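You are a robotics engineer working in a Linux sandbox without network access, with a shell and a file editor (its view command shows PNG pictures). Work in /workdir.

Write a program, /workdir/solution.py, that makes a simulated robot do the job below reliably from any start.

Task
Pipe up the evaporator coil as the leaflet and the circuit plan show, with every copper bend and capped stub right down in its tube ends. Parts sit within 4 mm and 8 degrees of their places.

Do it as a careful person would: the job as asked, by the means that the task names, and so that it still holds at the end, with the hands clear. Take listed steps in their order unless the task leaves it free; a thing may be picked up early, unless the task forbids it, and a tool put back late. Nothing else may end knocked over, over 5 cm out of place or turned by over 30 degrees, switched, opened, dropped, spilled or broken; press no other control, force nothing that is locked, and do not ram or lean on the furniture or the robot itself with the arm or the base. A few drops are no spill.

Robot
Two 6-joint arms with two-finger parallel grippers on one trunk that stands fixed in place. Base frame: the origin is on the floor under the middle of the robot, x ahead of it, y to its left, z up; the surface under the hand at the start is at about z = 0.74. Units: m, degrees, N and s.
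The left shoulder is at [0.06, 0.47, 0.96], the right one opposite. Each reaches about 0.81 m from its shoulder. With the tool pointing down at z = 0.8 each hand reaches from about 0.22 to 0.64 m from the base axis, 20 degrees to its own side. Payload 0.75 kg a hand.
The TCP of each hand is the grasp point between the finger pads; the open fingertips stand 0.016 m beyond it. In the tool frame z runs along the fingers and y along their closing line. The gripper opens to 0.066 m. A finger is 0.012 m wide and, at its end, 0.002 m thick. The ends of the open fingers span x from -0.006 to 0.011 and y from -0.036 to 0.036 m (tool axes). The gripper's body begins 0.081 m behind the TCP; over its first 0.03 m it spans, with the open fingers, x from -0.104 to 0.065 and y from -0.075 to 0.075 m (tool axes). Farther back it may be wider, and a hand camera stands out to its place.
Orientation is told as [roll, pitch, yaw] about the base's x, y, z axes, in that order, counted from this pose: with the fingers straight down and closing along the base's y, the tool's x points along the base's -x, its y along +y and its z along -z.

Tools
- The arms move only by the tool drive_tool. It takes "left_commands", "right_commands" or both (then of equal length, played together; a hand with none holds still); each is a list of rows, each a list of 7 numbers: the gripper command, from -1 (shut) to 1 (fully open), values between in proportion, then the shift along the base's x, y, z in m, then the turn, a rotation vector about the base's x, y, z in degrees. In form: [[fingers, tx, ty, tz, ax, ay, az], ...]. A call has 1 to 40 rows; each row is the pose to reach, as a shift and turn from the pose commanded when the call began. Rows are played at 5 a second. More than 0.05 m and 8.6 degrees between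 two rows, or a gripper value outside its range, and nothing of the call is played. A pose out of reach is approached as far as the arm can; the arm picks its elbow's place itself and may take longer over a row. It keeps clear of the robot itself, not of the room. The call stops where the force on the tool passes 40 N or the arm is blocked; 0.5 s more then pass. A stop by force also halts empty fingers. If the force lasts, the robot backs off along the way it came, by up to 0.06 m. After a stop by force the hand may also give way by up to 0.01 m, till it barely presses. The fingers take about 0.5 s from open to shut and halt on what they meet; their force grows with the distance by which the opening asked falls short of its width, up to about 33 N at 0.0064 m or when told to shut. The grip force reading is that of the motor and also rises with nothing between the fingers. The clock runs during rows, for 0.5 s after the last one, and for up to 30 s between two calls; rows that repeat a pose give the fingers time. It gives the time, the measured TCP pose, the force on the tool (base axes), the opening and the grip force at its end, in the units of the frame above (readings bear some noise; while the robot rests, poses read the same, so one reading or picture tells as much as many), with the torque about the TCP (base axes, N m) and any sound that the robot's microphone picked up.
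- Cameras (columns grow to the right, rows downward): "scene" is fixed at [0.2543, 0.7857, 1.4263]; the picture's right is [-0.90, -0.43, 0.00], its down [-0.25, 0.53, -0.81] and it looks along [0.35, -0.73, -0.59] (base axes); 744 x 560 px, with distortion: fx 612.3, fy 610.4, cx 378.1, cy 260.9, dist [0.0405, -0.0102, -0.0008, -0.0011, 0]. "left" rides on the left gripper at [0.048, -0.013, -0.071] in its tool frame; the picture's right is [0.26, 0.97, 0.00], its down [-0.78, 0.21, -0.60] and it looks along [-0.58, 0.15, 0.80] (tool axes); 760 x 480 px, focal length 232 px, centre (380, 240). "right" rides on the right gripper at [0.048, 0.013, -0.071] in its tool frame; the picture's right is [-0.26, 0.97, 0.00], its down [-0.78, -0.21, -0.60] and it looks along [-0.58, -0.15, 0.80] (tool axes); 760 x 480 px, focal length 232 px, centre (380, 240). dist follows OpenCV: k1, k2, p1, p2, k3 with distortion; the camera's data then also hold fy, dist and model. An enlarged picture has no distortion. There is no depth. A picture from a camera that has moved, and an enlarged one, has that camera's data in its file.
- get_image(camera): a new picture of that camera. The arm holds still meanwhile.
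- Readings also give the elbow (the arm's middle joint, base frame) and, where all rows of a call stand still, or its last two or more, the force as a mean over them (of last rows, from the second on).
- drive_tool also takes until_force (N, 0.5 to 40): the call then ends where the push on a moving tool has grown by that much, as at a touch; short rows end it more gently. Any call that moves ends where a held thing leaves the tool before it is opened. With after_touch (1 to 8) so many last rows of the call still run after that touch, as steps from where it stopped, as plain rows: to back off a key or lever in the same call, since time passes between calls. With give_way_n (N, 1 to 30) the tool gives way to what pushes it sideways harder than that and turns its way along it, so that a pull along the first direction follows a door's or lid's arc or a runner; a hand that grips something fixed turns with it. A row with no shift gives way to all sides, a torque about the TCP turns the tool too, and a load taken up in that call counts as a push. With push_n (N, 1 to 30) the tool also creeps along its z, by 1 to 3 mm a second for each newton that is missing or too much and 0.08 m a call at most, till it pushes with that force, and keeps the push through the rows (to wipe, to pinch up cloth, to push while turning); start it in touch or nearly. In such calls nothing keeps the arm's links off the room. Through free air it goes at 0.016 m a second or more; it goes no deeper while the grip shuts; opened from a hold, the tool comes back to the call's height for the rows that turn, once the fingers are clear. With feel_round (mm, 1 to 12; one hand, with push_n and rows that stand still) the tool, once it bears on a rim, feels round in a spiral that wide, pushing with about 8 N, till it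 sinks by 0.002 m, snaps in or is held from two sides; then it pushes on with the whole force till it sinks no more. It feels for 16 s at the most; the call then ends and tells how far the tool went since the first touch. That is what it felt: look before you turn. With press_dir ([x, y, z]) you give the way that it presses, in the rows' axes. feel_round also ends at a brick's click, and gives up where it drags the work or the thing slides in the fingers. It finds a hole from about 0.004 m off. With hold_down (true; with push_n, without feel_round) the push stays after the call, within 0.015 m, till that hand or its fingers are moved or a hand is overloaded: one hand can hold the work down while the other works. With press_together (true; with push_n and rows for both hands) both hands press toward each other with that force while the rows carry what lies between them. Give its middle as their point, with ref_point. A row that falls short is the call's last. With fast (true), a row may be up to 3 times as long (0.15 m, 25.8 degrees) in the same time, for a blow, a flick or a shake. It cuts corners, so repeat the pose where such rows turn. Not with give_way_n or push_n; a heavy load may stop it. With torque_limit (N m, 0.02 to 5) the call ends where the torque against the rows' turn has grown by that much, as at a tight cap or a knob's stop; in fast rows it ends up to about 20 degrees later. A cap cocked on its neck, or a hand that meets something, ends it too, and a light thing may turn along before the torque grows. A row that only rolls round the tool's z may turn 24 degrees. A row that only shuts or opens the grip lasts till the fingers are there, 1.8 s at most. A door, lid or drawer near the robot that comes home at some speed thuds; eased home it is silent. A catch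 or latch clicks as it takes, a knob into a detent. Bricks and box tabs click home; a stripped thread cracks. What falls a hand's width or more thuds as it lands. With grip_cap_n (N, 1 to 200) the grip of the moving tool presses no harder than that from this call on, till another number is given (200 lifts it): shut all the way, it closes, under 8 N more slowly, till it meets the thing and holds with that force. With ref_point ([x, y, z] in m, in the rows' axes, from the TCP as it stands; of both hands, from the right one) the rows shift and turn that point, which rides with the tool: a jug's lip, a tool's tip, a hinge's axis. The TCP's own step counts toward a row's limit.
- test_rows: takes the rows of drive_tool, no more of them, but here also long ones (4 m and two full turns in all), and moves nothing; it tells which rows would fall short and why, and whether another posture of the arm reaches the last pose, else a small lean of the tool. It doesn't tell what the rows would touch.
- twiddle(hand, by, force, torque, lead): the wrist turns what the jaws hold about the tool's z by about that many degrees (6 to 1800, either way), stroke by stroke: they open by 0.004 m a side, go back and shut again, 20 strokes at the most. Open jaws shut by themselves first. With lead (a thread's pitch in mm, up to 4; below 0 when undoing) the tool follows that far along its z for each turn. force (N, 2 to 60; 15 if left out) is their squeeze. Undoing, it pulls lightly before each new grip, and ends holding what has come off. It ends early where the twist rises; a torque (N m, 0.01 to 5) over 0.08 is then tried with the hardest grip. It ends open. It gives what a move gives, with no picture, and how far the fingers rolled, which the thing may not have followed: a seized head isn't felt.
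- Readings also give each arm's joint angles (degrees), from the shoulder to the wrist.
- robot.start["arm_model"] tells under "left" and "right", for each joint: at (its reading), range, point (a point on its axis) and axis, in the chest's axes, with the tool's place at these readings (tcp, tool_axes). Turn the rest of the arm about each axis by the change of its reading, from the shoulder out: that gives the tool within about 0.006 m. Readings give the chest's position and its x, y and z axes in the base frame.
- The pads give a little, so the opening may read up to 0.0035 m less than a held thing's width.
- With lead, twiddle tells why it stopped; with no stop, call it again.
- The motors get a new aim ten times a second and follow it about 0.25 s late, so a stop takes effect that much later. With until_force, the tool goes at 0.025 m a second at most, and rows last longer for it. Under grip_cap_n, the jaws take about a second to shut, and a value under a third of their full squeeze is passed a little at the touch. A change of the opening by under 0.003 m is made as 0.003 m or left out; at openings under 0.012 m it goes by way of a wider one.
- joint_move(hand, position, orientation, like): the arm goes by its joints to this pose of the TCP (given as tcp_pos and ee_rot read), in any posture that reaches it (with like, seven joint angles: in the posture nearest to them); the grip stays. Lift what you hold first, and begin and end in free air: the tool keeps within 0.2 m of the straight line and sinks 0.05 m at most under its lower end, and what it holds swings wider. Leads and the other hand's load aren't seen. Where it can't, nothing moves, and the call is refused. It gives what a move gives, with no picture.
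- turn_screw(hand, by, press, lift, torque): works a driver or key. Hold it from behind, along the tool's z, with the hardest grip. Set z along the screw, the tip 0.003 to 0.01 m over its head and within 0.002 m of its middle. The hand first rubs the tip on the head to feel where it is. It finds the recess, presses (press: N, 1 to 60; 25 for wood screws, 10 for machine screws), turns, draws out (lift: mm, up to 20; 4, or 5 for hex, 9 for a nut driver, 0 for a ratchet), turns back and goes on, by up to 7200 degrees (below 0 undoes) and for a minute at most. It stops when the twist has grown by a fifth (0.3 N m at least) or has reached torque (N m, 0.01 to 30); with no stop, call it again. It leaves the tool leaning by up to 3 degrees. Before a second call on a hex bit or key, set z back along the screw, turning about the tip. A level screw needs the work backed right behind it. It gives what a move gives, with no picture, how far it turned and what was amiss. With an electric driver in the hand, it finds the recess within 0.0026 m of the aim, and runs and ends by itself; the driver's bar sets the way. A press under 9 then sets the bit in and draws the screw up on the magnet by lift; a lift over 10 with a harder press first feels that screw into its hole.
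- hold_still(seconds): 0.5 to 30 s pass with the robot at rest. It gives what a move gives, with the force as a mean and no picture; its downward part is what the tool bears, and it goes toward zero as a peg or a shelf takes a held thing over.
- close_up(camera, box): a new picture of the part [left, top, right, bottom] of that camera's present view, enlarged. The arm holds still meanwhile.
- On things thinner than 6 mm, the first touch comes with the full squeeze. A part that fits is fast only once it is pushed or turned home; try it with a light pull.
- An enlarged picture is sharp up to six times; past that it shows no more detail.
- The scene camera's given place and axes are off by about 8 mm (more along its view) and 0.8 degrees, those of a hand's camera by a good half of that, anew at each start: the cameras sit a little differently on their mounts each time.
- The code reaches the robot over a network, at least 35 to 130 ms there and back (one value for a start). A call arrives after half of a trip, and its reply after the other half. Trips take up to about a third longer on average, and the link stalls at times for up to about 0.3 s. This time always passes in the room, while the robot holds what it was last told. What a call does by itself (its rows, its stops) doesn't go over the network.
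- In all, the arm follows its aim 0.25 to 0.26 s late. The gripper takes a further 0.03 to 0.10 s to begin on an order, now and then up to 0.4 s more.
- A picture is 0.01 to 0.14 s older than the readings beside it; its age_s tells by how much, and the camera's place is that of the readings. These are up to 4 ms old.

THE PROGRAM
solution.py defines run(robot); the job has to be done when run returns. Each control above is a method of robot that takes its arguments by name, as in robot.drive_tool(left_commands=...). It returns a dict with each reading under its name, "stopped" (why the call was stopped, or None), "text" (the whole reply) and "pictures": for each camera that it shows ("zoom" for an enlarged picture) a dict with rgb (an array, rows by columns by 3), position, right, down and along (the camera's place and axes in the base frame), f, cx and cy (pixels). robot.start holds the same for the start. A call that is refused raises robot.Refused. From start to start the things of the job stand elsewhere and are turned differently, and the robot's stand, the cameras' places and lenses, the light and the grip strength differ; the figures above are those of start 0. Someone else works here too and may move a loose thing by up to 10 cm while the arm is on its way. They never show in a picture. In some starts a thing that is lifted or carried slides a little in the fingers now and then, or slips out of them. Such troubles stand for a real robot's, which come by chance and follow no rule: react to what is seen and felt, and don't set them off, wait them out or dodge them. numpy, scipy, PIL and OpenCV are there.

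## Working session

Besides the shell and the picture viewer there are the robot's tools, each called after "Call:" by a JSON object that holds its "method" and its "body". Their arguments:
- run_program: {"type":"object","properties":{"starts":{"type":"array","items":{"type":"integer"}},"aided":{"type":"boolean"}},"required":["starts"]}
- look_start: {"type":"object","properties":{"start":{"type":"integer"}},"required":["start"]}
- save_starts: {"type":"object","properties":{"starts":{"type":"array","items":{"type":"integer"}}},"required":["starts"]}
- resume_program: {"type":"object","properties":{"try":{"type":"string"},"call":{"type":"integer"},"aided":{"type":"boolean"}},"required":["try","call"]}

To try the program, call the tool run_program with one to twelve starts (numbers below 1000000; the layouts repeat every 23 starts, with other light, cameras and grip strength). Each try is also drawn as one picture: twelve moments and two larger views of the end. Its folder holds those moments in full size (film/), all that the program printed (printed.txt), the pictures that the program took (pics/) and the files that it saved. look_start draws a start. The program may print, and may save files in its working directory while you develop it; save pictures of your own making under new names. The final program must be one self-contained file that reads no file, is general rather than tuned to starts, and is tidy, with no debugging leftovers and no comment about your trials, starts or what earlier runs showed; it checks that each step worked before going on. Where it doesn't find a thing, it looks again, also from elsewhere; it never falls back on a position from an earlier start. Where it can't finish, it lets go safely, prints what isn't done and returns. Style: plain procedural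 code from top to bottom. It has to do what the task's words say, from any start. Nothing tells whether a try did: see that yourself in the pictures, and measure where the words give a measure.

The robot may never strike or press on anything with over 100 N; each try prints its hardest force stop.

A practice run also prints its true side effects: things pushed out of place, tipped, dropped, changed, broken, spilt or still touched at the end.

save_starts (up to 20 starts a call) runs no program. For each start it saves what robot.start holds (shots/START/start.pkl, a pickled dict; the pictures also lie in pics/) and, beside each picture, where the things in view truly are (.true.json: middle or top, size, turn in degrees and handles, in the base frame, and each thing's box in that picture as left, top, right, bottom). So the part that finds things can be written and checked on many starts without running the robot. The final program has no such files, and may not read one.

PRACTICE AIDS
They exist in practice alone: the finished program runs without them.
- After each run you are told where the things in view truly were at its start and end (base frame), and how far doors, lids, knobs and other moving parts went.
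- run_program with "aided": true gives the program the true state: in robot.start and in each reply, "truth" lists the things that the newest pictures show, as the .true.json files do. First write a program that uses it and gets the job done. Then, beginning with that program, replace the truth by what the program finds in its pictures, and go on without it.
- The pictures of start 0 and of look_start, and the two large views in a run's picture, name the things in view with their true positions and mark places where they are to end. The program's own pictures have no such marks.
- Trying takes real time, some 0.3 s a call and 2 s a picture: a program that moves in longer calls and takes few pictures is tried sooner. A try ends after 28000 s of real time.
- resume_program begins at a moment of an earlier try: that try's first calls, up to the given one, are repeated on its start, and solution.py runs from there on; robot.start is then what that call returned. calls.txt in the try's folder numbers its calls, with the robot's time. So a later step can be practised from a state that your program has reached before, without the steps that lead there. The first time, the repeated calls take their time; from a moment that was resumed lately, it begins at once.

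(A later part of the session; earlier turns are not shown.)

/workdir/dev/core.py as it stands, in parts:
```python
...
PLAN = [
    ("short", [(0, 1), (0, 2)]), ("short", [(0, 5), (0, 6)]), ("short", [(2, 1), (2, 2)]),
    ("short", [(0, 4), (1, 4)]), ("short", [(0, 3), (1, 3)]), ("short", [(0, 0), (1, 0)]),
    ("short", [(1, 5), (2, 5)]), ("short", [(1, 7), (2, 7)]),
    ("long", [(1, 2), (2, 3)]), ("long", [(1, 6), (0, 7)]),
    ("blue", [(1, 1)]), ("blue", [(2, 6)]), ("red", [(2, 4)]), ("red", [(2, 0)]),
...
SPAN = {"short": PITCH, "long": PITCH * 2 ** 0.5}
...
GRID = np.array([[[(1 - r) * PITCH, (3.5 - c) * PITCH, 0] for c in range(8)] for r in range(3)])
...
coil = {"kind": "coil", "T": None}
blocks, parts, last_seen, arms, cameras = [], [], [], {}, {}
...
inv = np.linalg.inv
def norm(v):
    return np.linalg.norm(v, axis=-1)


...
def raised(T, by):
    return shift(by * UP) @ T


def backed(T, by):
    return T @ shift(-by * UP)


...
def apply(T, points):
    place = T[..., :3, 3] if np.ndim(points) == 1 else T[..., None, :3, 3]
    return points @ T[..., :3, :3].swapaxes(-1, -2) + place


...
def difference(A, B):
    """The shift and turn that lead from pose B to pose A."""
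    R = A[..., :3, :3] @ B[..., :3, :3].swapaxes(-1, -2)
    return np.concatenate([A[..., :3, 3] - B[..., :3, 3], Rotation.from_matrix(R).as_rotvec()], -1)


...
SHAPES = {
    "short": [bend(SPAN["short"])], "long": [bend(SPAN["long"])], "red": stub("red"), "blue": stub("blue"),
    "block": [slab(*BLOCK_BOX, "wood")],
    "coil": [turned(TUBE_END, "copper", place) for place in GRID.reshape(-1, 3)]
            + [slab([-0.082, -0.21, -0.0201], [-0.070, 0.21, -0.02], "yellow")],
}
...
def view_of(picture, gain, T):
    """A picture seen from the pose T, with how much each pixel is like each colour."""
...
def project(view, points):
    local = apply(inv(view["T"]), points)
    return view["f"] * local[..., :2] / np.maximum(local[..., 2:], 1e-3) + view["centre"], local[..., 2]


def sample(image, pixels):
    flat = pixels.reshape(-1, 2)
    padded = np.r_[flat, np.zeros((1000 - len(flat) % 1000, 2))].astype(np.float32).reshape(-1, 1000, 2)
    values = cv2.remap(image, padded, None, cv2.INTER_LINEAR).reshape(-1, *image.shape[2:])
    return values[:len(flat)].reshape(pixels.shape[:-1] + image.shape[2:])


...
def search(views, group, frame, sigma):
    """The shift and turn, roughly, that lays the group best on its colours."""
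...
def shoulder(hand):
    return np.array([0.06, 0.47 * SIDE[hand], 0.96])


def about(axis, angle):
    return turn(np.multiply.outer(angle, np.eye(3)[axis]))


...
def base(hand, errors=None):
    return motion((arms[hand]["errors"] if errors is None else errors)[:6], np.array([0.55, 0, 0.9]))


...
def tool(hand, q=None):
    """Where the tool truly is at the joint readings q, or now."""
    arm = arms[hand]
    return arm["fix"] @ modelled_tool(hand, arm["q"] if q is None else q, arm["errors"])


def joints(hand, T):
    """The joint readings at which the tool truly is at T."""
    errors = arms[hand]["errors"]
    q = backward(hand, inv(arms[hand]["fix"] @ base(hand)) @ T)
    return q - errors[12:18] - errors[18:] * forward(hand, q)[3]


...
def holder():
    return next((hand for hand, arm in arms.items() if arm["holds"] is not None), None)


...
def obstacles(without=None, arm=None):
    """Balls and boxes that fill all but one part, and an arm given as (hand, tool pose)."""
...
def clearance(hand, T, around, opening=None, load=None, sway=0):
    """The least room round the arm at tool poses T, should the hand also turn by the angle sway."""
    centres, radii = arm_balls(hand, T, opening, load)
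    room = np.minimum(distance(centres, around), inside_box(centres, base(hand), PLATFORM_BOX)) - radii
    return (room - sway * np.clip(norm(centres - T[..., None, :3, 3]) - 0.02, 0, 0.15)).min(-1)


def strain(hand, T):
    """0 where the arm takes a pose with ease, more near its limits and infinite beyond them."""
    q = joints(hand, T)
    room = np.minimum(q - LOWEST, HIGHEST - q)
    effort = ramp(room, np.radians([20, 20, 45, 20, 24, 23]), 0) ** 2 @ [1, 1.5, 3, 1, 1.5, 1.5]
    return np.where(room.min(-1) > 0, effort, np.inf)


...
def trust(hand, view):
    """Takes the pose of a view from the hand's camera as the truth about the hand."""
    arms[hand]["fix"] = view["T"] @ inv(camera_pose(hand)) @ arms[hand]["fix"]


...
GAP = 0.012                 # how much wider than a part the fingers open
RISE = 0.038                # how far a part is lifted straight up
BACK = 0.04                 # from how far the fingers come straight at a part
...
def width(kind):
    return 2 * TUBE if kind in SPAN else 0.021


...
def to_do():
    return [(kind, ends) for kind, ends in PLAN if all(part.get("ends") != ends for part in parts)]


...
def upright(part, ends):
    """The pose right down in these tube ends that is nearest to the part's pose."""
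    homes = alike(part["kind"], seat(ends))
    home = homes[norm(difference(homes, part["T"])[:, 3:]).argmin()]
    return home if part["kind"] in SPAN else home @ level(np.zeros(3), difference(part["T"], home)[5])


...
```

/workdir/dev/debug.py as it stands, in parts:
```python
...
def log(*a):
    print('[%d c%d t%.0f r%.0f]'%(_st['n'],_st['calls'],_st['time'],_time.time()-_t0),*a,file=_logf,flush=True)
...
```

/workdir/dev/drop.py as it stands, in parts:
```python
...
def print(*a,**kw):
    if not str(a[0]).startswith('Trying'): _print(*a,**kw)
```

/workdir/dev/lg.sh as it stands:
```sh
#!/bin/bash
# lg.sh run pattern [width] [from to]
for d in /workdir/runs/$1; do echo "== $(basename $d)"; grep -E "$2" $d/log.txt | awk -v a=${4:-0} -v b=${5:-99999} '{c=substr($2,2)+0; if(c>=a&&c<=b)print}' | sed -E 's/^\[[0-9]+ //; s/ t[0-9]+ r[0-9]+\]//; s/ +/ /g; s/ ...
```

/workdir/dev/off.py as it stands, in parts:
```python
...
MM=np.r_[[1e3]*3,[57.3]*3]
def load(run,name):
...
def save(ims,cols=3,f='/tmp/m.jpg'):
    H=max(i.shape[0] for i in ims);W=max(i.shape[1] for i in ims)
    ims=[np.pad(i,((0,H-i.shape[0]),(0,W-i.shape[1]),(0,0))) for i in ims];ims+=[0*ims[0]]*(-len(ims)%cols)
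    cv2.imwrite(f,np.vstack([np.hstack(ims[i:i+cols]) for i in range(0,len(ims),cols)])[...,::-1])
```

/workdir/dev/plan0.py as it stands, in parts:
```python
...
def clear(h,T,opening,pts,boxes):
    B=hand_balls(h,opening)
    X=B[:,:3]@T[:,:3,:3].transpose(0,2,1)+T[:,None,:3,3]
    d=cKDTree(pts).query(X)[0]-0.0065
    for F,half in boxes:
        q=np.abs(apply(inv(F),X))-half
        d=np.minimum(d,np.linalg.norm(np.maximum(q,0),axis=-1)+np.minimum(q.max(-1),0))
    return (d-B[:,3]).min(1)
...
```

View /workdir/runs/015_start19/film.png

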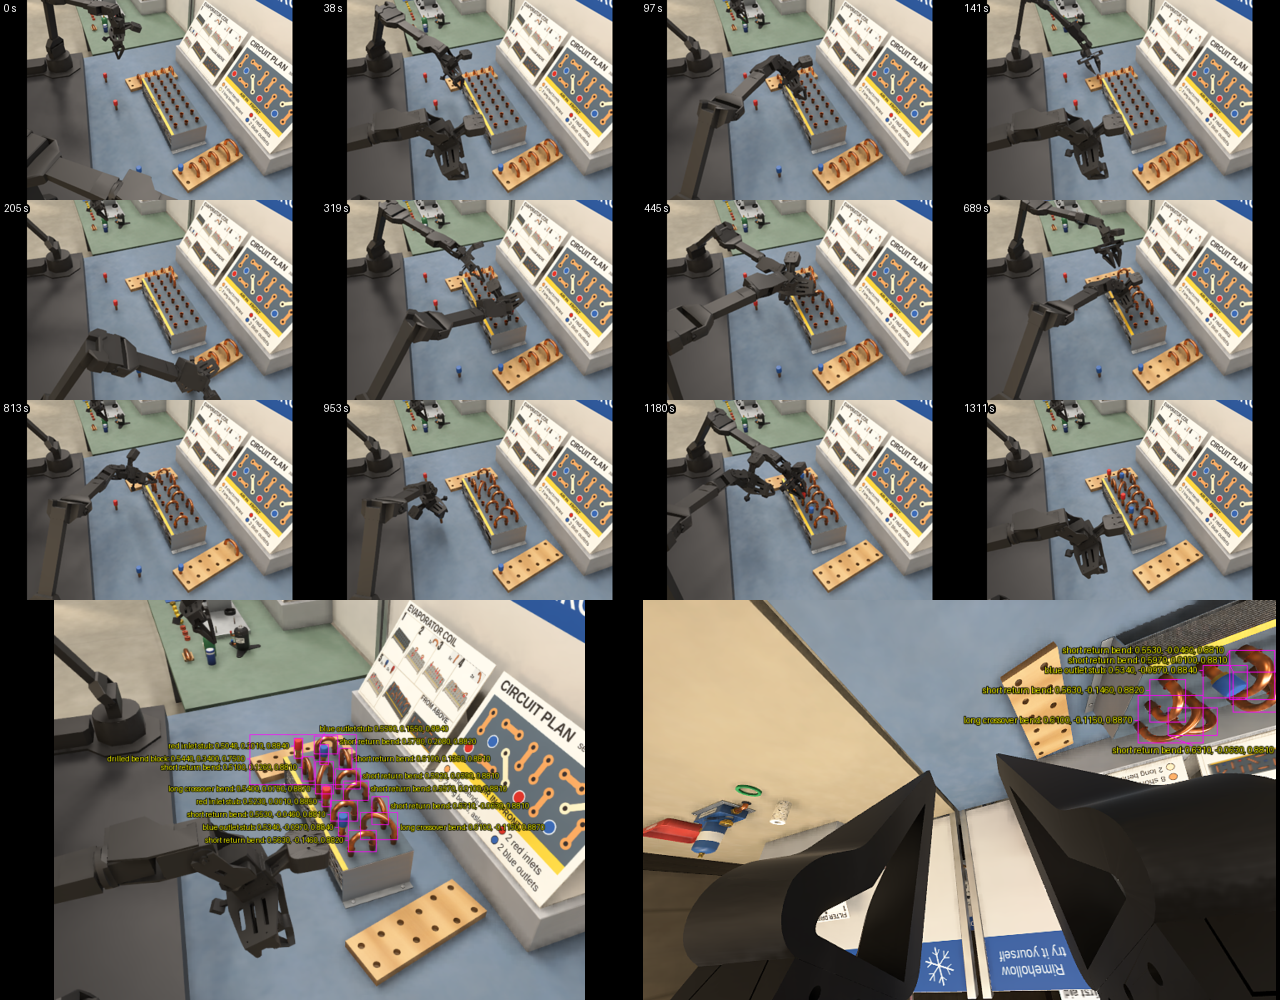

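```bash
cd /workdir && ls runs/015_start12/film | tr '\n' ' '; ls runs/015_start12/pics | head -8 | tr '\n' ' '; ls runs/015_start12/pics | tail -4 | tr '\n' ' '; cat dev/plan0.py | head -40; cat dev/stand.py | head -40
```

```text
00_0s.png 01_36s.png 02_94s.png 03_143s.png 04_204s.png 05_323s.png 06_452s.png 07_696s.png 08_819s.png 09_963s.png 10_1187s.png 11_1388s.png 000_left.json 000_left.png 000_right.json 000_right.png 000_scene.json 000_scene.png 001_scene.json 001_scene.png 859_zoom.json 859_zoom.png 862_zoom.json 862_zoom.png import sys,time,pickle; sys.path.insert(0,'dev')
from vis import *
from kin import *
from scipy.spatial import cKDTree
np.set_printoptions(precision=2,suppress=True,linewidth=200)
def hand_balls(h,opening):
    B=[]
    for s in (1,-1):
        for z,x0,x1,y0,y1 in ((15,0,9,0,3),(10,-3,10,.5,4.5),(4,-6,11,1,7),(-4,-9,13,2,10),(-13,-13,14,3,14),(-25,-18,16,4,20),(-40,-24,22,5,26),(-54,-30,28,6,28),(-70,-21,20,7,28)):
            r=(y1-y0)/2
            B+=[(x,s*(opening*500+y0+r),z,r) for x in np.linspace(x0+r,x1-r,3)]
    B+=[(x,y,z,10) for x in (-12,8) for z in (-86,-97) for y in np.linspace(-67,67,9)]
    B+=[(22,0,-100,12),(-30,0,-97,14),(52,-14*SIDE[h],-81,14),(36,-10*SIDE[h],-84,6),(24,-6*SIDE[h],-86,6)]
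    B+=[(-88,0,-116,32),(-55,0,-125,16),(-10,0,-122,30),(0,0,-160,38),(0,0,-200,40)]
    return np.array(B)/1000
def grasps(span):
    G=[];info=[]
    for phi in np.radians([-40,-20,0,20,40]):
        c=np.array([span/2*np.sin(phi),0,LEG+span/2*np.cos(phi)]);t=np.array([np.cos(phi),0,-np.sin(phi)])
        for th in np.radians(np.arange(0,81,5)):
            for az in np.radians(np.arange(0,360,7.5)) if th else [0]:
                z=np.array([np.sin(th)*np.cos(az),np.sin(th)*np.sin(az),-np.cos(th)])
                if abs(z@t)>0.85: continue
                for s in (1,-1):
                    y=s*unit(np.cross(z,t));R=np.c_[np.cross(y,z),y,z]
                    G.append(pose(R,c-R@[0.003,0,0.005]));info.append([*np.degrees([phi,th,az,np.arccos(abs(y[1])),np.arcsin(abs(z@t))])])
    return np.array(G),np.array(info)
def chain(span,T):
    b=bend_body(span);c=np.r_[b['c'],[[span/2,0,.012],[-span/2,0,.012]]];return apply(T,c)
def clear(h,T,opening,pts,boxes):
    B=hand_balls(h,opening)
    X=B[:,:3]@T[:,:3,:3].transpose(0,2,1)+T[:,None,:3,3]
    d=cKDTree(pts).query(X)[0]-0.0065
    for F,half in boxes:
        q=np.abs(apply(inv(F),X))-half
        d=np.minimum(d,np.linalg.norm(np.maximum(q,0),axis=-1)+np.minimum(q.max(-1),0))
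    return (d-B[:,3]).min(1)
def reach_ok(h,T):
    q=np.degrees(ik(h,T))
    return (q[:,1]<67)&(q[:,2]>11.2+16)&(np.abs(q[:,3])<110)&(q[:,4]>12)&(q[:,4]<120)&(np.abs(q[:,5])<165)
import sys;sys.path.insert(0,'/workdir/dev')
from off import *
ims=[]
for st in range(12):
    S=pickle.load(open(f'/workdir/shots/{st}/start.pkl','rb'));p=S['pictures']['scene']
    v=view_of(p,white_balance(p),given_pose(p));v['arms']=np.full(v['image'].shape[:2],9,np.float32)
    sh=spot_coil(v);print(st,round(sh,2),coil['T'][:2,3]*1e3,np.degrees(np.arctan2(coil['T'][1,0],coil['T'][0,0])).round(1))
    x,y=np.meshgrid(np.arange(.40,0,-.002),np.arange(.6,-.6,-.002),indexing='ij')
    P=apply(coil['T'],np.stack([x,y,np.full_like(x,TABLE-MOUTH)],-1));im=sample(v['image'],project(v,P)[0]).clip(0,255).astype(np.uint8).copy()
    for xx in(.15,.2,.25,.3): cv2.line(im,(0,int((.4-xx)/.002)),(600,int((.4-xx)/.002)),(255,0,255) if xx==.2 else (0,255,0),1)
    cv2.putText(im,str(st),(5,190),0,.7,(255,255,0),2);ims.append(im)
save(ims,3)
```

```bash
cd /workdir && cat > dev/plans.py <<'E'
"""plans.py RUNGLOB: the stand's face, rectified, from the first scene picture"""
import sys;sys.path.insert(0,'/workdir/dev')
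from off import *
ims=[]
for run in sorted(glob.glob('/workdir/runs/'+sys.argv[1])):
    views,s=load(run,'00??_findblock');j=json.load(open(run+'/pics/000_scene.json'))
    p=dict(j,rgb=cv2.imread(run+'/pics/000_scene.png')[...,::-1]);v=view_of(p,cameras['scene']['gain'],cameras['scene']['T'])
    u,y=np.meshgrid(np.arange(.36,0,-.0015),np.arange(.45,-.45,-.0015),indexing='ij');a=np.radians(65)
    P=apply(coil['T'],np.stack([.26+u*np.cos(a),y,-.04+u*np.sin(a)],-1));im=sample(v['image'],project(v,P)[0]).clip(0,255).astype(np.uint8).copy()
    cv2.putText(im,run[-7:],(5,230),0,.7,(255,255,0),2);ims.append(im)
save(ims,3)
E
python3 dev/plans.py "015_*"
```

```text
(no output)
```

View /tmp/m.jpg

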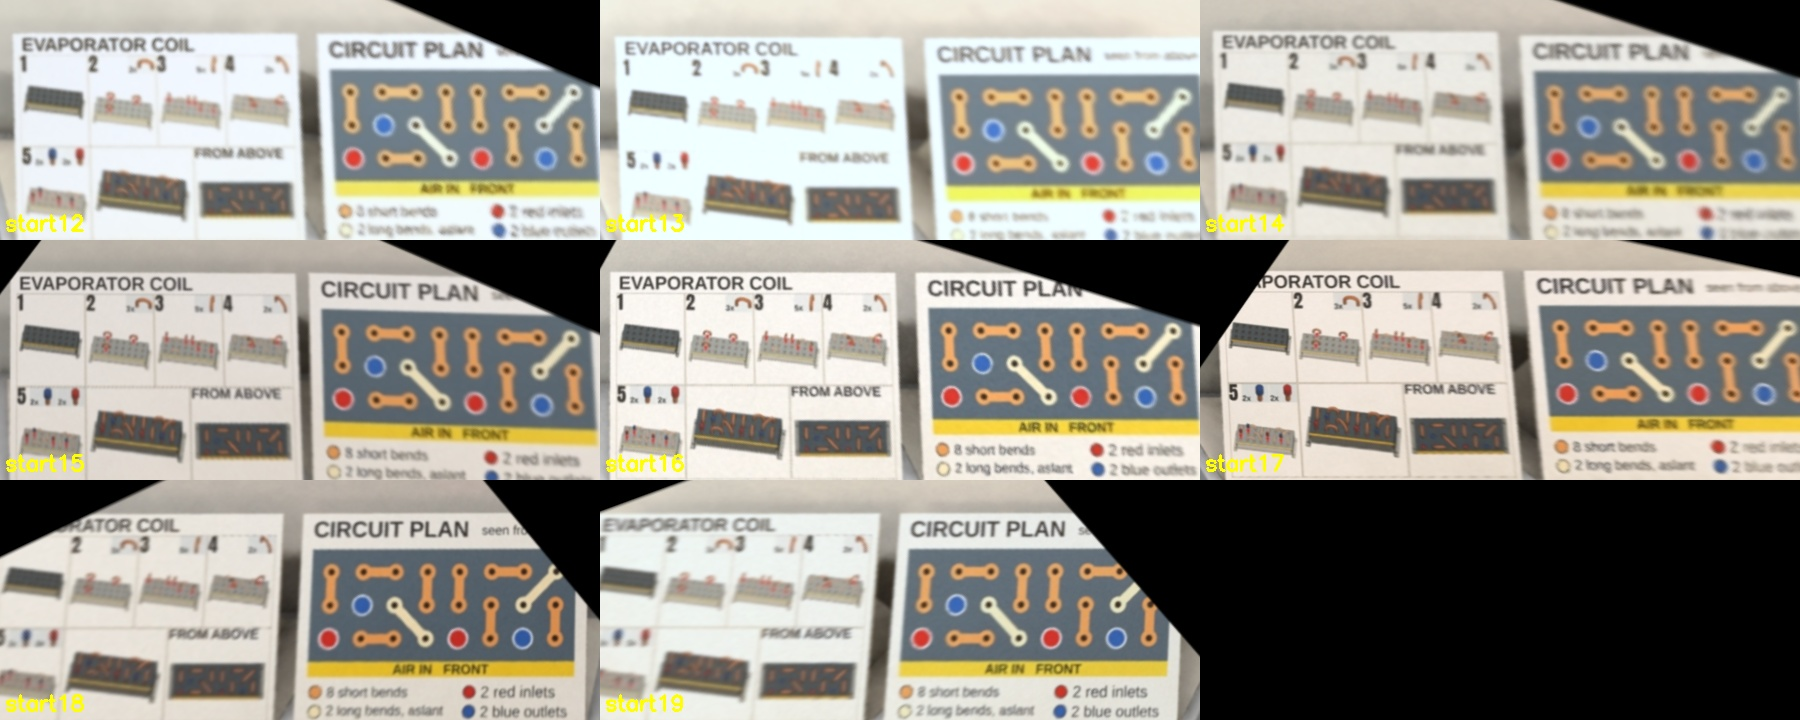

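```bash
cd /workdir && cat > dev/verify.py <<'E'
"""stdin: lines 'start: k x y z yaw; ...' (k = s,l,b,r; mm) -> worst offsets from the plan after fitting the coil's pose"""
import sys;sys.path.insert(0,'/workdir/dev')
from core import *
Z=dict(s=881.2,l=886.6,b=884,r=884)
for line in sys.stdin:
    name,rest=line.split(':');R=[r.split() for r in rest.split(';')];K=[r[0] for r in R];X=np.array([[float(x) for x in (r[1:]+[0])[:4]] for r in R])
    P=np.array([np.mean([GRID[e] for e in ends],0)[:2]*1e3 for _,ends in PLAN]);PK=[k[0] for k,_ in PLAN];best=None
    for a in np.radians(np.arange(-20,20,.05)):
        Q=(P-P.mean(0))@about(2,a)[:2,:2].T+X[:,:2].mean(0);D=norm(X[:,None,:2]-Q)+1e3*(np.array(K)[:,None]!=np.array(PK));e=(D.min(1)**2).sum()
        if best is None or e<best[0]: best=e,a,D.argmin(1),D.min(1)
    _,a,j,d=best;dz=X[:,2]-[Z[k] for k in K]
    yaw=[abs((x[3]-np.degrees(a+np.arctan2(*(GRID[PLAN[n][1][0]]-GRID[PLAN[n][1][1]])[1::-1]))+90)%180-90) for x,n,k in zip(X,j,K) if k in 'sl']
    print(name,'places filled',len(set(j)),'| worst sideways %.1f mm (step %d), high %.1f mm, yaw %.1f deg'%(d.max(),j[d.argmax()]+1,dz.max(),max(yaw)))
E
python3 dev/verify.py <<'E'
12:s 629 51 882 -100;s 531 69 882 -100;s 584 -68 881 171;s 593 -17 882 170;s 619 129 881 170;r 545 142 884;r 511 -56 884;s 596 -146 881 -100;s 526 -109 881 170;s 508 -207 881 -10;l 548 15 887 -145;l 562 -191 887 -55;b 586 83 884;b 494 -154 884
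14:s 664 77 881 -97;s 564 87 881 -96;s 626 -45 881 175;s 632 6 882 174;s 647 155 882 174;r 573 161 884;r 553 -38 884;s 642 -122 882 -96;s 571 -90 881 174;s 561 -190 882 -6;l 584 35 887 -141;l 613 -170 887 -50;b 541 -137 884;b 617 106 884
E
dev/lg.sh "015_start12" "PICK|MEAS|SETBACK in install|DONE" 150 95 135; dev/lg.sh "015_start12" "PICK|MEAS|SETBACK in install|DONE|press.* 6 " 150 228 312;  dev/lg.sh "015_start12" "PICK|MEAS|SETBACK in install|DONE|press.* 6 " 150 480 545
```

```text
12 places filled 14 | worst sideways 1.7 mm (step 5), high 0.8 mm, yaw 0.9 deg
14 places filled 14 | worst sideways 1.5 mm (step 13), high 0.8 mm, yaw 1.1 deg
== 015_start12
c97 MEAS 147 0.98 off 0.4 z 0.4 tilt 2.8 grip [11.2 -0.8 42.1]
c97 DONE 1 short z 0.4 tilt 2.8
c97 PICK short [484 -352 750] [(0 5) (0 6)] 0.8 right [-13 0 47] [0.52 -0.09 -0.85] [-0.03 -1 0.08]
c115 MEAS 260 1.00 off 0.6 z 34.7 tilt 2.5 grip [-13.7 0.6 46.7]
c120 MEAS 167 0.98 off 2.2 z 15.3 tilt 0.8 grip [-13.5 0.2 47.2]
c125 MEAS 232 0.98 off 1.5 z 22.1 tilt 0.6 grip [-13.5 0.6 46.9]
c131 MEAS 138 0.97 off 0.7 z 6.9 tilt 0.5 grip [-13.2 0.1 46.3]
== 015_start12
c245 MEAS 190 0.98 off 2.8 z 40.1 tilt 1.7 grip [-8.2 2.6 50.2]
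c250 MEAS 182 0.99 off 1.9 z 22.2 tilt 0.3 grip [-8.3 2.7 50.2]
c255 MEAS 145 0.95 off 0.4 z 17.5 tilt 0.2 grip [-8.1 2.6 50.2]
c258 press left 6 err [2.7 0.2 10.3 -0.5 -0.3 0.2] F [4.8 -3.1 6.0] open 0.0112
c261 MEAS 124 0.96 off 5.4 z 12.2 tilt 6.2 grip [-7.6 1.8 49.4]
c261 SETBACK in install the part missed its tube ends
c270 MEAS 169 0.99 off 1.1 z 38.4 tilt 1.3 grip [-7.7 1.7 49.5]
c275 MEAS 117 0.97 off 0.9 z 17.0 tilt 0.6 grip [-7.5 1.8 49.5]
c278 press left 6 err [-0.1 -0.5 7.6 -0.2 -0.1 0] F [-8.9 7.9 5.6] open 0.0109
c281 MEAS 95 0.98 off 0.3 z 8.4 tilt 0.5 grip [-7.4 1.6 49]
c288 MEAS 63 0.97 off 0.5 z 0.8 tilt 5.2 grip [-6.3 -0.9 44]
c297 MEAS 56 0.92 off 0.7 z 0.3 tilt 4.9 grip [-5.2 -3.4 36.7]
c302 MEAS 97 1.00 off 0.7 z 0.4 tilt 5.8 grip [-5.2 -3.4 36.7]
c302 SETBACK in install the part isn't right down yet
c307 MEAS 177 0.95 off 0.7 z 0.7 tilt 5.8 grip [-5.2 -3.4 36.7]
c307 DONE 5 short z 0.7 tilt 5.8
c307 PICK short [745 301 749] [(0 0) (1 0)] 4.1 left [-7 1 50] [0.23 -0.67 -0.7] [0.26 0.74 -0.62]
== 015_start12
c484 MEAS 235 1.00 off 0.4 z 0.4 tilt 0.6 grip [-18.2 0.4 54.9]
c484 DONE 9 long z 0.6 tilt 0.6
c484 PICK long [684 -377 749] [(1 6) (0 7)] 1.1 right [-3 1 61] [0.07 -0.48 -0.87] [0 -0.88 0.48]
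c505 MEAS 258 0.92 off 11.6 z 40.4 tilt 11.6 grip [-1.8 0.4 58.5]
c510 MEAS 191 0.97 off 1.0 z 17.2 tilt 0.3 grip [-2.2 0.3 58.5]
c513 press right 6 err [0.6 -1.2 11.3 -0.1 0 -0.3] F [-4.5 -3.8 8.3] open 0.0093
c516 MEAS 188 0.93 off 3.8 z 12.4 tilt 2.8 grip [-2 0.2 58.6]
c516 SETBACK in install the part missed its tube ends
c525 MEAS 205 0.95 off 1.5 z 38.3 tilt 1.5 grip [-2 0.1 58.4]
c530 MEAS 178 0.97 off 1.4 z 18.0 tilt 0.5 grip [-3.2 0.1 58.6]
c533 press right 6 err [-0.7 0.2 8.8 0 0.3 -0] F [7.5 4.0 3.9] open 0.009
c536 MEAS 151 0.97 off 0.4 z 9.1 tilt 0.3 grip [-3.1 0.2 58.6]
c544 MEAS 118 0.97 off 0.4 z 0.9 tilt 0.5 grip [-2.7 -0.5 54.9]
```

```bash
cd /workdir && dev/lg.sh "015_start13" "PICK|MEAS|SETBACK in install|DONE|press|fingers|SIGHT" 130 252 345; dev/lg.sh "015_start14" "PICK|MEAS|SETBACK in install|DONE|HANDOVER" 150 50 170 | grep -B3 -A1 -E "SETBACK"; grep -B6 -A4 "held up" runs/015_start17/log.txt | cut -c1-170 | head -30
```

```text
== 015_start13
c252 press right 23 err [1.3 -0.8 0.7 -0.4 -0.5 -0.1] F [0.4 2.3 22.2] open 0.011
c253 press right 0 err [0.1 0.1 -0.3 0 -0.1 -0] F [-0.2 1.2 -0.9] open 0.011
c256 MEAS 90 0.98 off 0.8 z 1.8 tilt 1.6 grip [27.4 0.6 20.1]
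c257 fingers right 0.024399999999999998 F [2.0 3.4 -3.0] open 0.0242 0.0
c261 MEAS 130 1.00 off 0.5 z 1.8 tilt 1.3 grip [27.4 0.6 20.1]
c267 SIGHT 102 0.93 [606 -30.6 854.3] tilt 1.8
c270 SIGHT 112 0.94 [605.8 -30.4 854.5] tilt 1.8
c273 SIGHT 77 0.95 [605.7 -30.4 854.7] tilt 1.8
c275 press left 8 err [1 0.8 3.1 0.3 -0.2 -0.1] F [13.0 -14.7 0.6] open 0.0068
c276 press left 16 err [1.7 0 1.2 0.1 -0.5 -0.2] F [-4.3 5.3 12.7] open 0.0075
c277 press left 24 err [2.2 -0.4 0.1 0.2 -0.7 -0.4] F [0.0 -0.2 19.8] open 0.0081
c278 press left 32 err [2.3 -0.7 -0.6 -0 -0.6 -0.3] F [3.4 -1.5 25.9] open 0.0088
c279 press left 32 err [2.3 -0.6 -0.3 0.1 -0.6 -0.4] F [4.3 -4.1 20.1] open 0.0088
c281 SETBACK in press the left arm was stopped: stopped in row 5 (left hand): the held thing left the tool; the commanded pose is 
c281 SETBACK in install the left arm was stopped: stopped in row 5 (left hand): the held thing left the tool; the commanded pose i
c282 fingers left 0.027000000000000003 F [0.6 0.0 1.7] open 0.0275 0.0
c290 MEAS 143 0.98 off 0.3 z 0.1 tilt 0.9 grip [27.4 0.6 20.1]
c290 DONE 4 short z 0.1 tilt 0.9
c290 PICK short [710 323 749] [(0 3) (1 3)] 3.1 left [-8 1 50] [0.45 -0.57 -0.69] [0.22 0.82 -0.53]
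c295 SIGHT 62 0.94 [709.7 322.1 748.6] tilt 0.1
c297 SIGHT 46 0.84 [709.6 322.2 748.4] tilt 0.2
c299 SIGHT 44 0.96 [709.7 322.3 748.2] tilt 0.1
c300 fingers left 0.0 F [-7.6 2.6 3.1] open 0.011 25.7
c308 MEAS 181 0.98 off 2.6 z 39.2 tilt 0.6 grip [-7.6 2 50]
c313 MEAS 126 0.96 off 1.0 z 17.3 tilt 0.1 grip [-7.3 2 50]
c316 press left 6 err [0.1 0.2 7.2 0.2 -0.1 -0.1] F [3.2 -1.0 5.6] open 0.0108
c319 MEAS 98 0.98 off 0.4 z 7.9 tilt 0.4 grip [-7.3 2 49.9]
c320 press left 8 err [-0.1 -0.7 5 -0.2 -0.3 -0.1] F [-12.1 8.2 6.3] open 0.0106
c321 press left 12 err [0.6 0.9 -1.2 -0.2 0.6 -0] F [-2.0 -0.1 10.2] open 0.0099
c322 press left 16 err [0.9 0.2 -4.4 -0.1 -0 0.1] F [-5.3 5.4 14.9] open 0.0097
c323 press left 0 err [-0.4 -0 0.7 0.1 0 -0.1] F [5.7 -4.0 0.5] open 0.0097
c326 MEAS 72 0.96 off 0.6 z 0.3 tilt 4.0 grip [-6.2 -0.3 46]
c327 press left 8 err [-0 0.9 -0.8 0.1 0.1 -0.1] F [-16.4 10.6 8.4] open 0.0092
c328 press left 13 err [0.4 -0.2 -1.3 -0.1 -0.2 -0.2] F [0.2 0.4 14.7] open 0.0092
c329 press left 18 err [0.6 -0.5 -1.7 -0.1 -0.2 -0.3] F [1.2 -0.6 18.6] open 0.0092
c330 press left 23 err [1.1 -0.5 -9.4 0.1 -0.2 -0.2] F [0.0 0.8 17.0] open 0.0081
c331 press left 0 err [-0.6 -0.3 0.4 0.5 -0.4 -0.5] F [-3.1 1.8 0.3] open 0.0079
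c334 MEAS 64 0.96 off 0.6 z 0.3 tilt 5.2 grip [-5.3 -4.2 36.9]
c335 fingers left 0.024399999999999998 F [-0.8 -0.1 -0.8] open 0.0249 0.0
c339 MEAS 106 1.00 off 0.5 z 0.4 tilt 5.8 grip [-5.3 -4.2 36.9]
c339 SETBACK in install the part isn't right down yet
c340 fingers left 0.027000000000000003 F [15.3 -8.9 -2.5] open 0.0279 0.0
== 015_start14
c52 PICK short [580 285 750] [(0 1) (0 2)] 2.8 left [21 1 41] [-0.62 -0.5 -0.61] [-0.35 0.87 -0.35]
c70 MEAS 182 0.98 off 8.3 z 37.3 tilt 7.3 grip [19.7 0.5 39.5]
c70 SETBACK in install the part has slid too far in the fingers
c70 HANDOVER left 16.9 [20 1 39] [-0.65 -0.36 -0.67] [-0.26 0.93 -0.24] -> [-25 0 8] [-0.86 -0 0.52] [-0.01 1 0] at [345 -91 935]
--
c103 MEAS 205 0.97 off 371.5 z 97.3 tilt 106.0 grip [-24.4 -0.1 7.8]
c107 MEAS 169 0.98 off 371.6 z 96.9 tilt 106.1 grip [-24.4 -0.1 7.9]
c119 MEAS 196 0.94 off 11.6 z 39.3 tilt 8.8 grip [16.8 0.7 43]
c119 SETBACK in install the part has slid too far in the fingers
c119 HANDOVER left 17.0 [17 1 43] [-0.78 -0.29 -0.55] [0.21 -0.96 0.2] -> [-28 -0 11] [0.83 0.06 -0.56] [0.07 -1 -0] at [389 -73 956]
--
c151 MEAS 204 0.95 off 319.4 z 84.2 tilt 9.1 grip [-28.6 -0.2 10]
c155 MEAS 198 0.96 off 319.4 z 83.8 tilt 9.0 grip [-28.6 -0.2 10.1]
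c167 MEAS 237 0.99 off 19.3 z 42.3 tilt 20.0 grip [6.3 0.3 47.1]
c167 SETBACK in install the part has slid too far in the fingers
c167 HANDOVER left 16.9 [6 0 47] [-0.33 -0.37 -0.87] [0.14 -0.93 0.34] -> [-26 0 15] [0.96 -0.04 -0.28] [0.04 1 -0] at [361 -61 968]
[0 c5 t13 r18]     match left 1 rough 1113 0.85 [ 0. -0. -0. -0. -0. -0.] sd [0.15 0.11 0.29 0.11 0.18 0.05]
[0 c5 t13 r18]     match left 1  1165 0.95 [ 0.  -0.  -0.1  0.  -0.  -0. ] sd [0.13 0.11 0.25 0.1  0.18 0.05]
[0 c5 t13 r18]   look left 0.0004 1 fix [ 0.2 -0.1  0.2  0.   0.1  0. ] cpu 0.8
[0 c7 t20 r26]   travel left [596. 219. 981.] q [-10.  38.  61. -47.  77.  73.] err [-0.3 -0.  -1.1  0.4 -0.1  0. ] cpu 0.0
[0 c8 t20 r27]     match left 1 rough 966 0.94 [-3.3  0.6 -5.3  0.5 -1.3  0.6] sd [0.06 0.16 0.14 0.06 0.1  0.03]
[0 c8 t20 r27]   look left 0.0004 2 fix [-0.3 -0.  -0.   0.  -0.1  0. ] cpu 0.2
[0 c10 t29 r37] SETBACK in travel the left arm was held up
[0 c11 t34 r42]   travel left [ 504.  160. 1060.] q [-34.  18.  70.  -3.  68.  -2.] err [-0.  -0.2 -1.2  0.2  0.1 -0. ] cpu 0.0
[0 c12 t34 r44]     match left 1 rough 1107 0.92 [ 0.7  0.5  0.2 -0.1  0.4  0. ] sd [0.08 0.08 0.18 0.08 0.17 0.03]
[0 c12 t34 r44]   look left 0.0004 3 fix [ 0.8  0.1  0.4 -0.   0.2  0. ] cpu 0.2
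[0 c14 t40 r51]   travel left [487. 221. 996.] q [-21.   4. 111. -48.  31.  68.] err [ 0.9 -1.   0.6 -0.2 -0.2 -0.1] cpu 0.0
```

```bash
cd /workdir && cat > dev/slid.py <<'E'
import sys;sys.path.insert(0,'/workdir/dev')
from off import *
for a in sys.argv[1:]:
    r,c=a.split(':');views,s=load(r,'%04d'%int(c));hand=holder();part=arms[hand]['holds'];ends=to_do()[0][1]
    old=inv(part['grip'])
    for v in views[:2]: trust(v['camera'],v)
    part['grip']=inv(tool(hand))@part['T'];home=upright(part,ends)
    print(a,hand,part['kind'],ends,'dist %.0f'%(norm((home[:3,3]-apply(base(hand),shoulder(hand)))[:2])*1e3),'turn',(difference(inv(part['grip']),old)*MM).round(1))
    for g in (old,inv(part['grip'])):
        T=raised(home,-.003)@g;ar=obstacles(part)
        print('   z',g[:3,2],'y',g[:3,1],'q',np.degrees(joints(hand,T)).round(),'strain',np.array([strain(hand,x) for x in (T,raised(T,RISE),backed(T,BACK/2))]),'room %.1f %.1f'%(clearance(hand,T,ar,width(part['kind'])+GAP)*1e3,clearance(hand,T,ar,width(part['kind']))*1e3))
E
python3 dev/slid.py 015_start13:197 015_start14:70 015_start14:119 015_start14:167 015_start14:622 015_start16:482 015_start17:481; python3 -c "
import pickle;S=pickle.load(open('/workdir/shots/0/start.pkl','rb'));print([j['range'] for j in S['arm_model']['left']['joints']] if 'joints' in S['arm_model']['left'] else S['arm_model']['left'])"; python3 - <<'E'
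import pickle,numpy as np
np.set_printoptions(precision=1,suppress=True)
for m in pickle.load(open('/workdir/runs/015_start17/moves.pkl','rb'))[:5]: print(m['call'],np.degrees(m['q0']),np.degrees(m['c'][-1]),np.degrees(m['q1']),m['F'],len(m['c']))
E
```

```text
015_start13:197 left short [(0, 4), (1, 4)] dist 721 turn [ 0.2 -0.9 -1.8 23.  -1.7 10.7]
   z [ 0.45 -0.57 -0.68] y [ 0.23  0.81 -0.54] q [-36.  55.  44. -28.  35. -13.] strain [1.07 1.34 0.48] room 18.5 20.1
   z [ 0.55 -0.17 -0.82] y [ 0.07  0.98 -0.16] q [-43.  69.  11.   9.  64. -39.] strain [inf inf inf] room 20.8 19.7
015_start14:70 left short [(0, 1), (0, 2)] dist 717 turn [ 0.  -0.2  0.5  7.2 -1.  -5.4]
   z [-0.62 -0.5  -0.61] y [-0.35  0.87 -0.35] q [-25.  54.  50. -46.  36. -97.] strain [0.65 0.73 0.24] room 15.6 14.8
   z [-0.65 -0.36 -0.67] y [-0.26  0.93 -0.24] q [ -23.   63.   31.  -39.   54. -107.] strain [2.96  inf 1.65] room 17.0 15.7
015_start14:119 left short [(0, 1), (0, 2)] dist 718 turn [-0.3  0.  -1.5  8.4  2.6 -8.6]
   z [-0.7  -0.48 -0.53] y [ 0.34 -0.88  0.34] q [-23.  55.  51. -59.  38.  95.] strain [0.66 0.69 0.23] room 15.6 15.2
   z [-0.78 -0.29 -0.55] y [ 0.21 -0.96  0.2 ] q [-21.  69.  24. -52.  59.  81.] strain [ inf  inf 2.52] room 16.9 15.2
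015_start14:167 left short [(0, 1), (0, 2)] dist 718 turn [-1.6 -1.2 -1.3 19.6 -3.6 -5.5]
   z [-0.33 -0.67 -0.67] y [ 0.25 -0.74  0.62] q [-33.  52.  51.   0.  28.  52.] strain [0.58 0.66 0.33] room 16.4 18.6
   z [-0.33 -0.37 -0.87] y [ 0.14 -0.93  0.34] q [-30.  69.  11. -10.  71.  58.] strain [inf inf inf] room 17.6 17.6
015_start14:622 right long [(1, 6), (0, 7)] dist 628 turn [ 0.3 -0.3 -2.2 19.1  0.7 -0.1]
   z [ 0.15 -0.54 -0.82] y [-0.    0.83 -0.55] q [  23.   40.   65.   24.   47. -121.] strain [0.03 0.1  0.01] room 8.6 14.1
   z [ 0.14 -0.25 -0.96] y [-0.    0.97 -0.25] q [  25.   59.   23.   12.   85. -106.] strain [inf inf inf] room 14.3 19.2
015_start16:482 right long [(1, 6), (0, 7)] dist 709 turn [ 1.4  0.4 -1.1  7.8 -1.4  2.4]
   z [-0.01 -0.69 -0.72] y [-0.29 -0.69  0.67] q [35. 54. 43. 13. 41. 84.] strain [1.12 1.55 0.54] room 4.7 9.7
   z [ 0.03 -0.59 -0.81] y [-0.27 -0.78  0.56] q [35. 68. 11. 11. 66. 87.] strain [ inf  inf 2.85] room 7.8 13.4
015_start17:481 right long [(1, 6), (0, 7)] dist 644 turn [ 1.2 -1.1 -1.5 14.5 -0.1  5.9]
   z [ 0.12 -0.64 -0.76] y [-0.25 -0.76  0.6 ] q [22. 43. 62. 37. 45. 60.] strain [0.06 0.15 0.02] room 7.8 13.0
   z [ 0.18 -0.42 -0.89] y [-0.17 -0.91  0.39] q [23. 57. 31. 24. 74. 72.] strain [2.36  inf 2.  ] room 14.0 19.1
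{'at': [50.17, 8.01, 0.0, 74.73, -0.04, 98.53, 50.06], 'range': [[-175.0, 175.0], [-104.0, 70.0], [0.0, 0.0], [2.0, 178.0], [-175.0, 175.0], [-105.0, 126.0], [-175.0, 175.0]], 'point': [[0.06, 0.47, -0.048], [0.06, 0.47, 0.0], [0.06, 0.47, 0.0], [0.1245, 0.3926, 0.2888], [0.2516, 0.2403, 0.3141], [0.3151, 0.1641, 0.3267], [0.3137, 0.1659, 0.222]], 'axis': [[0.0, 0.0, -1.0], [0.768, 0.6405, 0.0], [0.0, 0.0, 0.0], [0.768, 0.6405, 0.0], [-0.6353, 0.7618, -0.1264], [0.7679, 0.6405, 0.0007], [0.0136, -0.0174, 0.9998]], 'slides': [False, False, False, False, False, False, False], 'tcp': [0.3125, 0.1676, 0.127], 'tool_axes': [[-0.9999, 0.001, 0.0129], [0.0013, 0.9998, 0.0174], [-0.0128, 0.0174, -0.9998]]}
3 [54.5 28.1 60.8  0.1 92.5 54.1] [ -0.3 -30.7 114.8  -0.   69.8  -0.2] [  0.4 -29.7 115.1  -0.4  69.9   0.6] [5.5, 0.2, 5.5] 35
4 [-50.6  10.4  75.3   0.2  95.6 -50.5] [-39.5   3.9  78.1   5.9  67.8  -2.4] [-40.    5.7  78.2   6.2  68.   -3.2] [6.8, -7.7, 3.5] 15
7 [-40.    5.7  78.2   6.2  68.   -3.2] [-10.   37.1  59.4 -47.6  77.3  73.5] [-10.4  37.6  60.6 -46.7  76.9  73.3] [-15.2, 1.8, -1.4] 25
10 [-10.4  37.6  60.6 -46.7  76.9  73.3] [-64.1  36.3  50.1  41.6  87.9 -67.5] [-63.7  38.   51.3  40.9  87.6 -66.9] [-1.4, 4.3, -3.8] 37
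11 [-63.7  38.   51.3  40.9  87.6 -66.9] [-33.7  15.6  69.8  -3.5  67.6  -1.3] [-34.1  17.6  70.   -3.2  67.9  -1.6] [10.9, -8.4, 3.0] 22
```

```bash
cd /workdir && cat > dev/roll.py <<'E'
import sys,re;sys.path.insert(0,'/workdir/dev')
from off import *
R=[]
for run in sorted(glob.glob('/workdir/runs/01[35]_*')):
    L=open(run+'/log.txt').read().split('\n');want=False
    for l in L:
        if re.search(r'fingers \w+ 0.0 F',l): want=True;gf=float(l.split()[-3])
        if want and ' MEAS ' in l:
            want=False;c=int(l.split()[1][1:]);s=pickle.load(open(glob.glob(run+'/s%04d_*.pkl'%c)[0],'rb'));arms.clear();arms.update(s['arms']);hand=holder()
            if not hand or arms[hand]['holds']['kind'] not in SPAN: continue
            p=arms[hand]['holds'];old=inv(p['grip'])
            for v in s['views'][:2]: trust(v['camera'],v)
            new=inv(p['T'])@tool(hand);sh=SHAPES[p['kind']][0];k=norm(sh['centres']-apply(old,[.003,0,.002])).argmin()
            R.append((run[-2:],c,p['kind'],k,np.degrees(np.arccos(abs(old[1,1]))),np.degrees(np.arccos(abs(new[1,1]))),np.degrees(np.arcsin(abs(old[1,2]))),np.degrees(np.arcsin(abs(new[1,2]))),old[:3,2]@sh['axes'][k]*np.sign(old[:3,0]@sh['axes'][k]),norm(difference(new,old)[3:])*57.3,gf))
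R.sort(key=lambda r:r[4]);pickle.dump(R,open('/tmp/roll.pkl','wb'))
print(len(R),'askew<15: max turn',max(r[9] for r in R if r[4]<15))
for r in R:
    if r[4]>=15: print('%s %d %s k%d askew %.0f>%.0f lean %.0f>%.0f zt %.2f turn %.0f F%.0f'%r)
E
python3 dev/roll.py
```

```text
137 askew<15: max turn 6.795828003061203
19 242 short k7 askew 16>15 lean 16>15 zt 0.03 turn 1 F25
95 159 short k9 askew 16>15 lean 16>15 zt 0.08 turn 1 F33
14 298 short k9 askew 17>10 lean 17>10 zt 0.08 turn 8 F33
55 231 short k6 askew 17>14 lean 17>13 zt -0.21 turn 4 F31
18 111 short k13 askew 18>20 lean 17>19 zt 0.27 turn 3 F22
31 159 short k9 askew 18>20 lean 17>19 zt 0.22 turn 2 F34
55 184 short k9 askew 18>20 lean 17>19 zt 0.22 turn 2 F31
17 303 short k9 askew 18>19 lean 17>18 zt 0.22 turn 2 F32
95 459 long k13 askew 18>19 lean 17>18 zt 0.27 turn 1 F33
14 257 short k13 askew 18>19 lean 17>19 zt 0.28 turn 2 F33
18 191 short k7 askew 18>18 lean 18>18 zt -0.29 turn 1 F22
14 581 long k15 askew 18>17 lean 18>17 zt 0.07 turn 2 F33
31 201 short k6 askew 19>19 lean 18>18 zt 0.33 turn 1 F33
13 228 short k4 askew 20>17 lean 19>16 zt -0.34 turn 4 F26
19 423 short k11 askew 21>22 lean 21>22 zt -0.21 turn 2 F25
17 386 short k11 askew 21>23 lean 21>21 zt -0.21 turn 3 F33
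13 487 short k11 askew 21>18 lean 21>17 zt -0.21 turn 5 F26
16 245 short k11 askew 22>16 lean 21>15 zt -0.30 turn 6 F26
14 339 short k7 askew 22>23 lean 21>21 zt -0.38 turn 3 F33
13 447 short k9 askew 23>25 lean 23>25 zt -0.11 turn 2 F26
31 509 long k11 askew 24>15 lean 24>15 zt 0.14 turn 9 F33
13 116 short k13 askew 24>25 lean 22>23 zt 0.32 turn 3 F26
13 556 long k9 askew 24>22 lean 24>22 zt 0.02 turn 3 F26
16 339 short k9 askew 24>21 lean 23>19 zt -0.35 turn 4 F27
13 75 short k9 askew 25>24 lean 24>23 zt 0.22 turn 1 F26
17 529 long k9 askew 25>19 lean 24>19 zt -0.24 turn 7 F33
15 77 short k9 askew 25>27 lean 24>26 zt 0.23 turn 2 F33
16 381 short k9 askew 26>23 lean 26>23 zt 0.01 turn 3 F27
55 611 long k11 askew 26>14 lean 26>14 zt -0.10 turn 12 F31
95 503 long k11 askew 27>15 lean 27>14 zt -0.10 turn 12 F32
14 673 long k9 askew 27>15 lean 27>15 zt -0.14 turn 12 F32
19 110 short k13 askew 28>28 lean 27>27 zt 0.23 turn 1 F25
17 115 short k13 askew 28>28 lean 27>27 zt 0.23 turn 1 F33
15 470 long k11 askew 28>20 lean 28>20 zt -0.06 turn 8 F33
17 437 long k15 askew 28>27 lean 28>27 zt 0.05 turn 2 F33
16 288 short k11 askew 29>25 lean 29>25 zt -0.07 turn 3 F27
12 505 long k11 askew 29>17 lean 29>17 zt 0.06 turn 12 F34
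14 119 short k7 askew 29>17 lean 29>17 zt -0.12 turn 12 F33
14 70 short k7 askew 30>21 lean 30>21 zt 0.01 turn 9 F32
55 301 short k7 askew 30>22 lean 29>21 zt -0.23 turn 8 F31
19 166 short k13 askew 31>34 lean 28>30 zt -0.37 turn 3 F24
95 69 short k9 askew 31>29 lean 30>28 zt 0.22 turn 2 F33
12 74 short k9 askew 31>29 lean 30>27 zt 0.23 turn 3 F34
15 210 short k11 askew 31>33 lean 28>28 zt -0.45 turn 3 F33
12 202 short k15 askew 32>35 lean 32>34 zt 0.06 turn 3 F34
18 70 short k9 askew 32>26 lean 30>25 zt 0.34 turn 8 F22
14 622 long k11 askew 33>14 lean 33>14 zt -0.15 turn 19 F32
31 268 short k7 askew 35>16 lean 33>14 zt -0.34 turn 20 F33
13 308 short k13 askew 35>35 lean 35>34 zt -0.15 turn 2 F26
12 245 short k13 askew 35>37 lean 35>37 zt -0.16 turn 2 F33
13 197 short k13 askew 35>10 lean 35>10 zt -0.16 turn 25 F26
18 530 long k13 askew 36>33 lean 36>33 zt 0.07 turn 3 F22
13 536 long k15 askew 37>38 lean 35>37 zt -0.27 turn 2 F26
16 114 short k13 askew 37>39 lean 34>34 zt 0.40 turn 2 F27
18 261 short k6 askew 38>35 lean 33>27 zt -0.49 turn 6 F22
15 253 short k11 askew 39>40 lean 36>35 zt -0.35 turn 4 F33
95 200 short k16 askew 39>4 lean 38>4 zt 0.16 turn 35 F33
31 71 short k9 askew 39>38 lean 37>36 zt 0.33 turn 2 F33
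55 375 short k5 askew 40>40 lean 33>34 zt 0.38 turn 2 F30
19 478 long k15 askew 40>41 lean 40>41 zt -0.13 turn 1 F25
16 422 long k16 askew 40>41 lean 36>35 zt -0.43 turn 2 F27
95 271 short k13 askew 40>43 lean 38>41 zt -0.29 turn 3 F33
17 481 long k13 askew 41>25 lean 40>25 zt -0.18 turn 16 F33
13 599 long k13 askew 41>27 lean 41>26 zt -0.17 turn 14 F25
14 167 short k9 askew 42>22 lean 42>22 zt -0.05 turn 21 F33
14 401 short k13 askew 42>45 lean 41>44 zt -0.18 turn 4 F34
12 325 short k13 askew 42>43 lean 42>43 zt 0.07 turn 2 F33
14 214 short k11 askew 44>43 lean 38>36 zt 0.49 turn 2 F34
13 395 short k11 askew 44>40 lean 43>38 zt -0.23 turn 5 F26
16 482 long k13 askew 46>38 lean 44>36 zt -0.29 turn 8 F27
55 396 short k13 askew 47>46 lean 44>43 zt -0.32 turn 1 F31
18 336 short k11 askew 47>45 lean 47>45 zt -0.08 turn 2 F22
14 446 short k13 askew 49>23 lean 49>23 zt -0.05 turn 26 F33
19 521 long k13 askew 50>47 lean 49>47 zt 0.05 turn 3 F25
15 296 short k11 askew 50>48 lean 49>46 zt -0.18 turn 3 F33
95 322 short k13 askew 50>21 lean 50>21 zt -0.05 turn 29 F33
55 69 short k9 askew 53>33 lean 53>33 zt 0.08 turn 20 F31
31 332 short k13 askew 56>56 lean 55>56 zt 0.09 turn 1 F33
```

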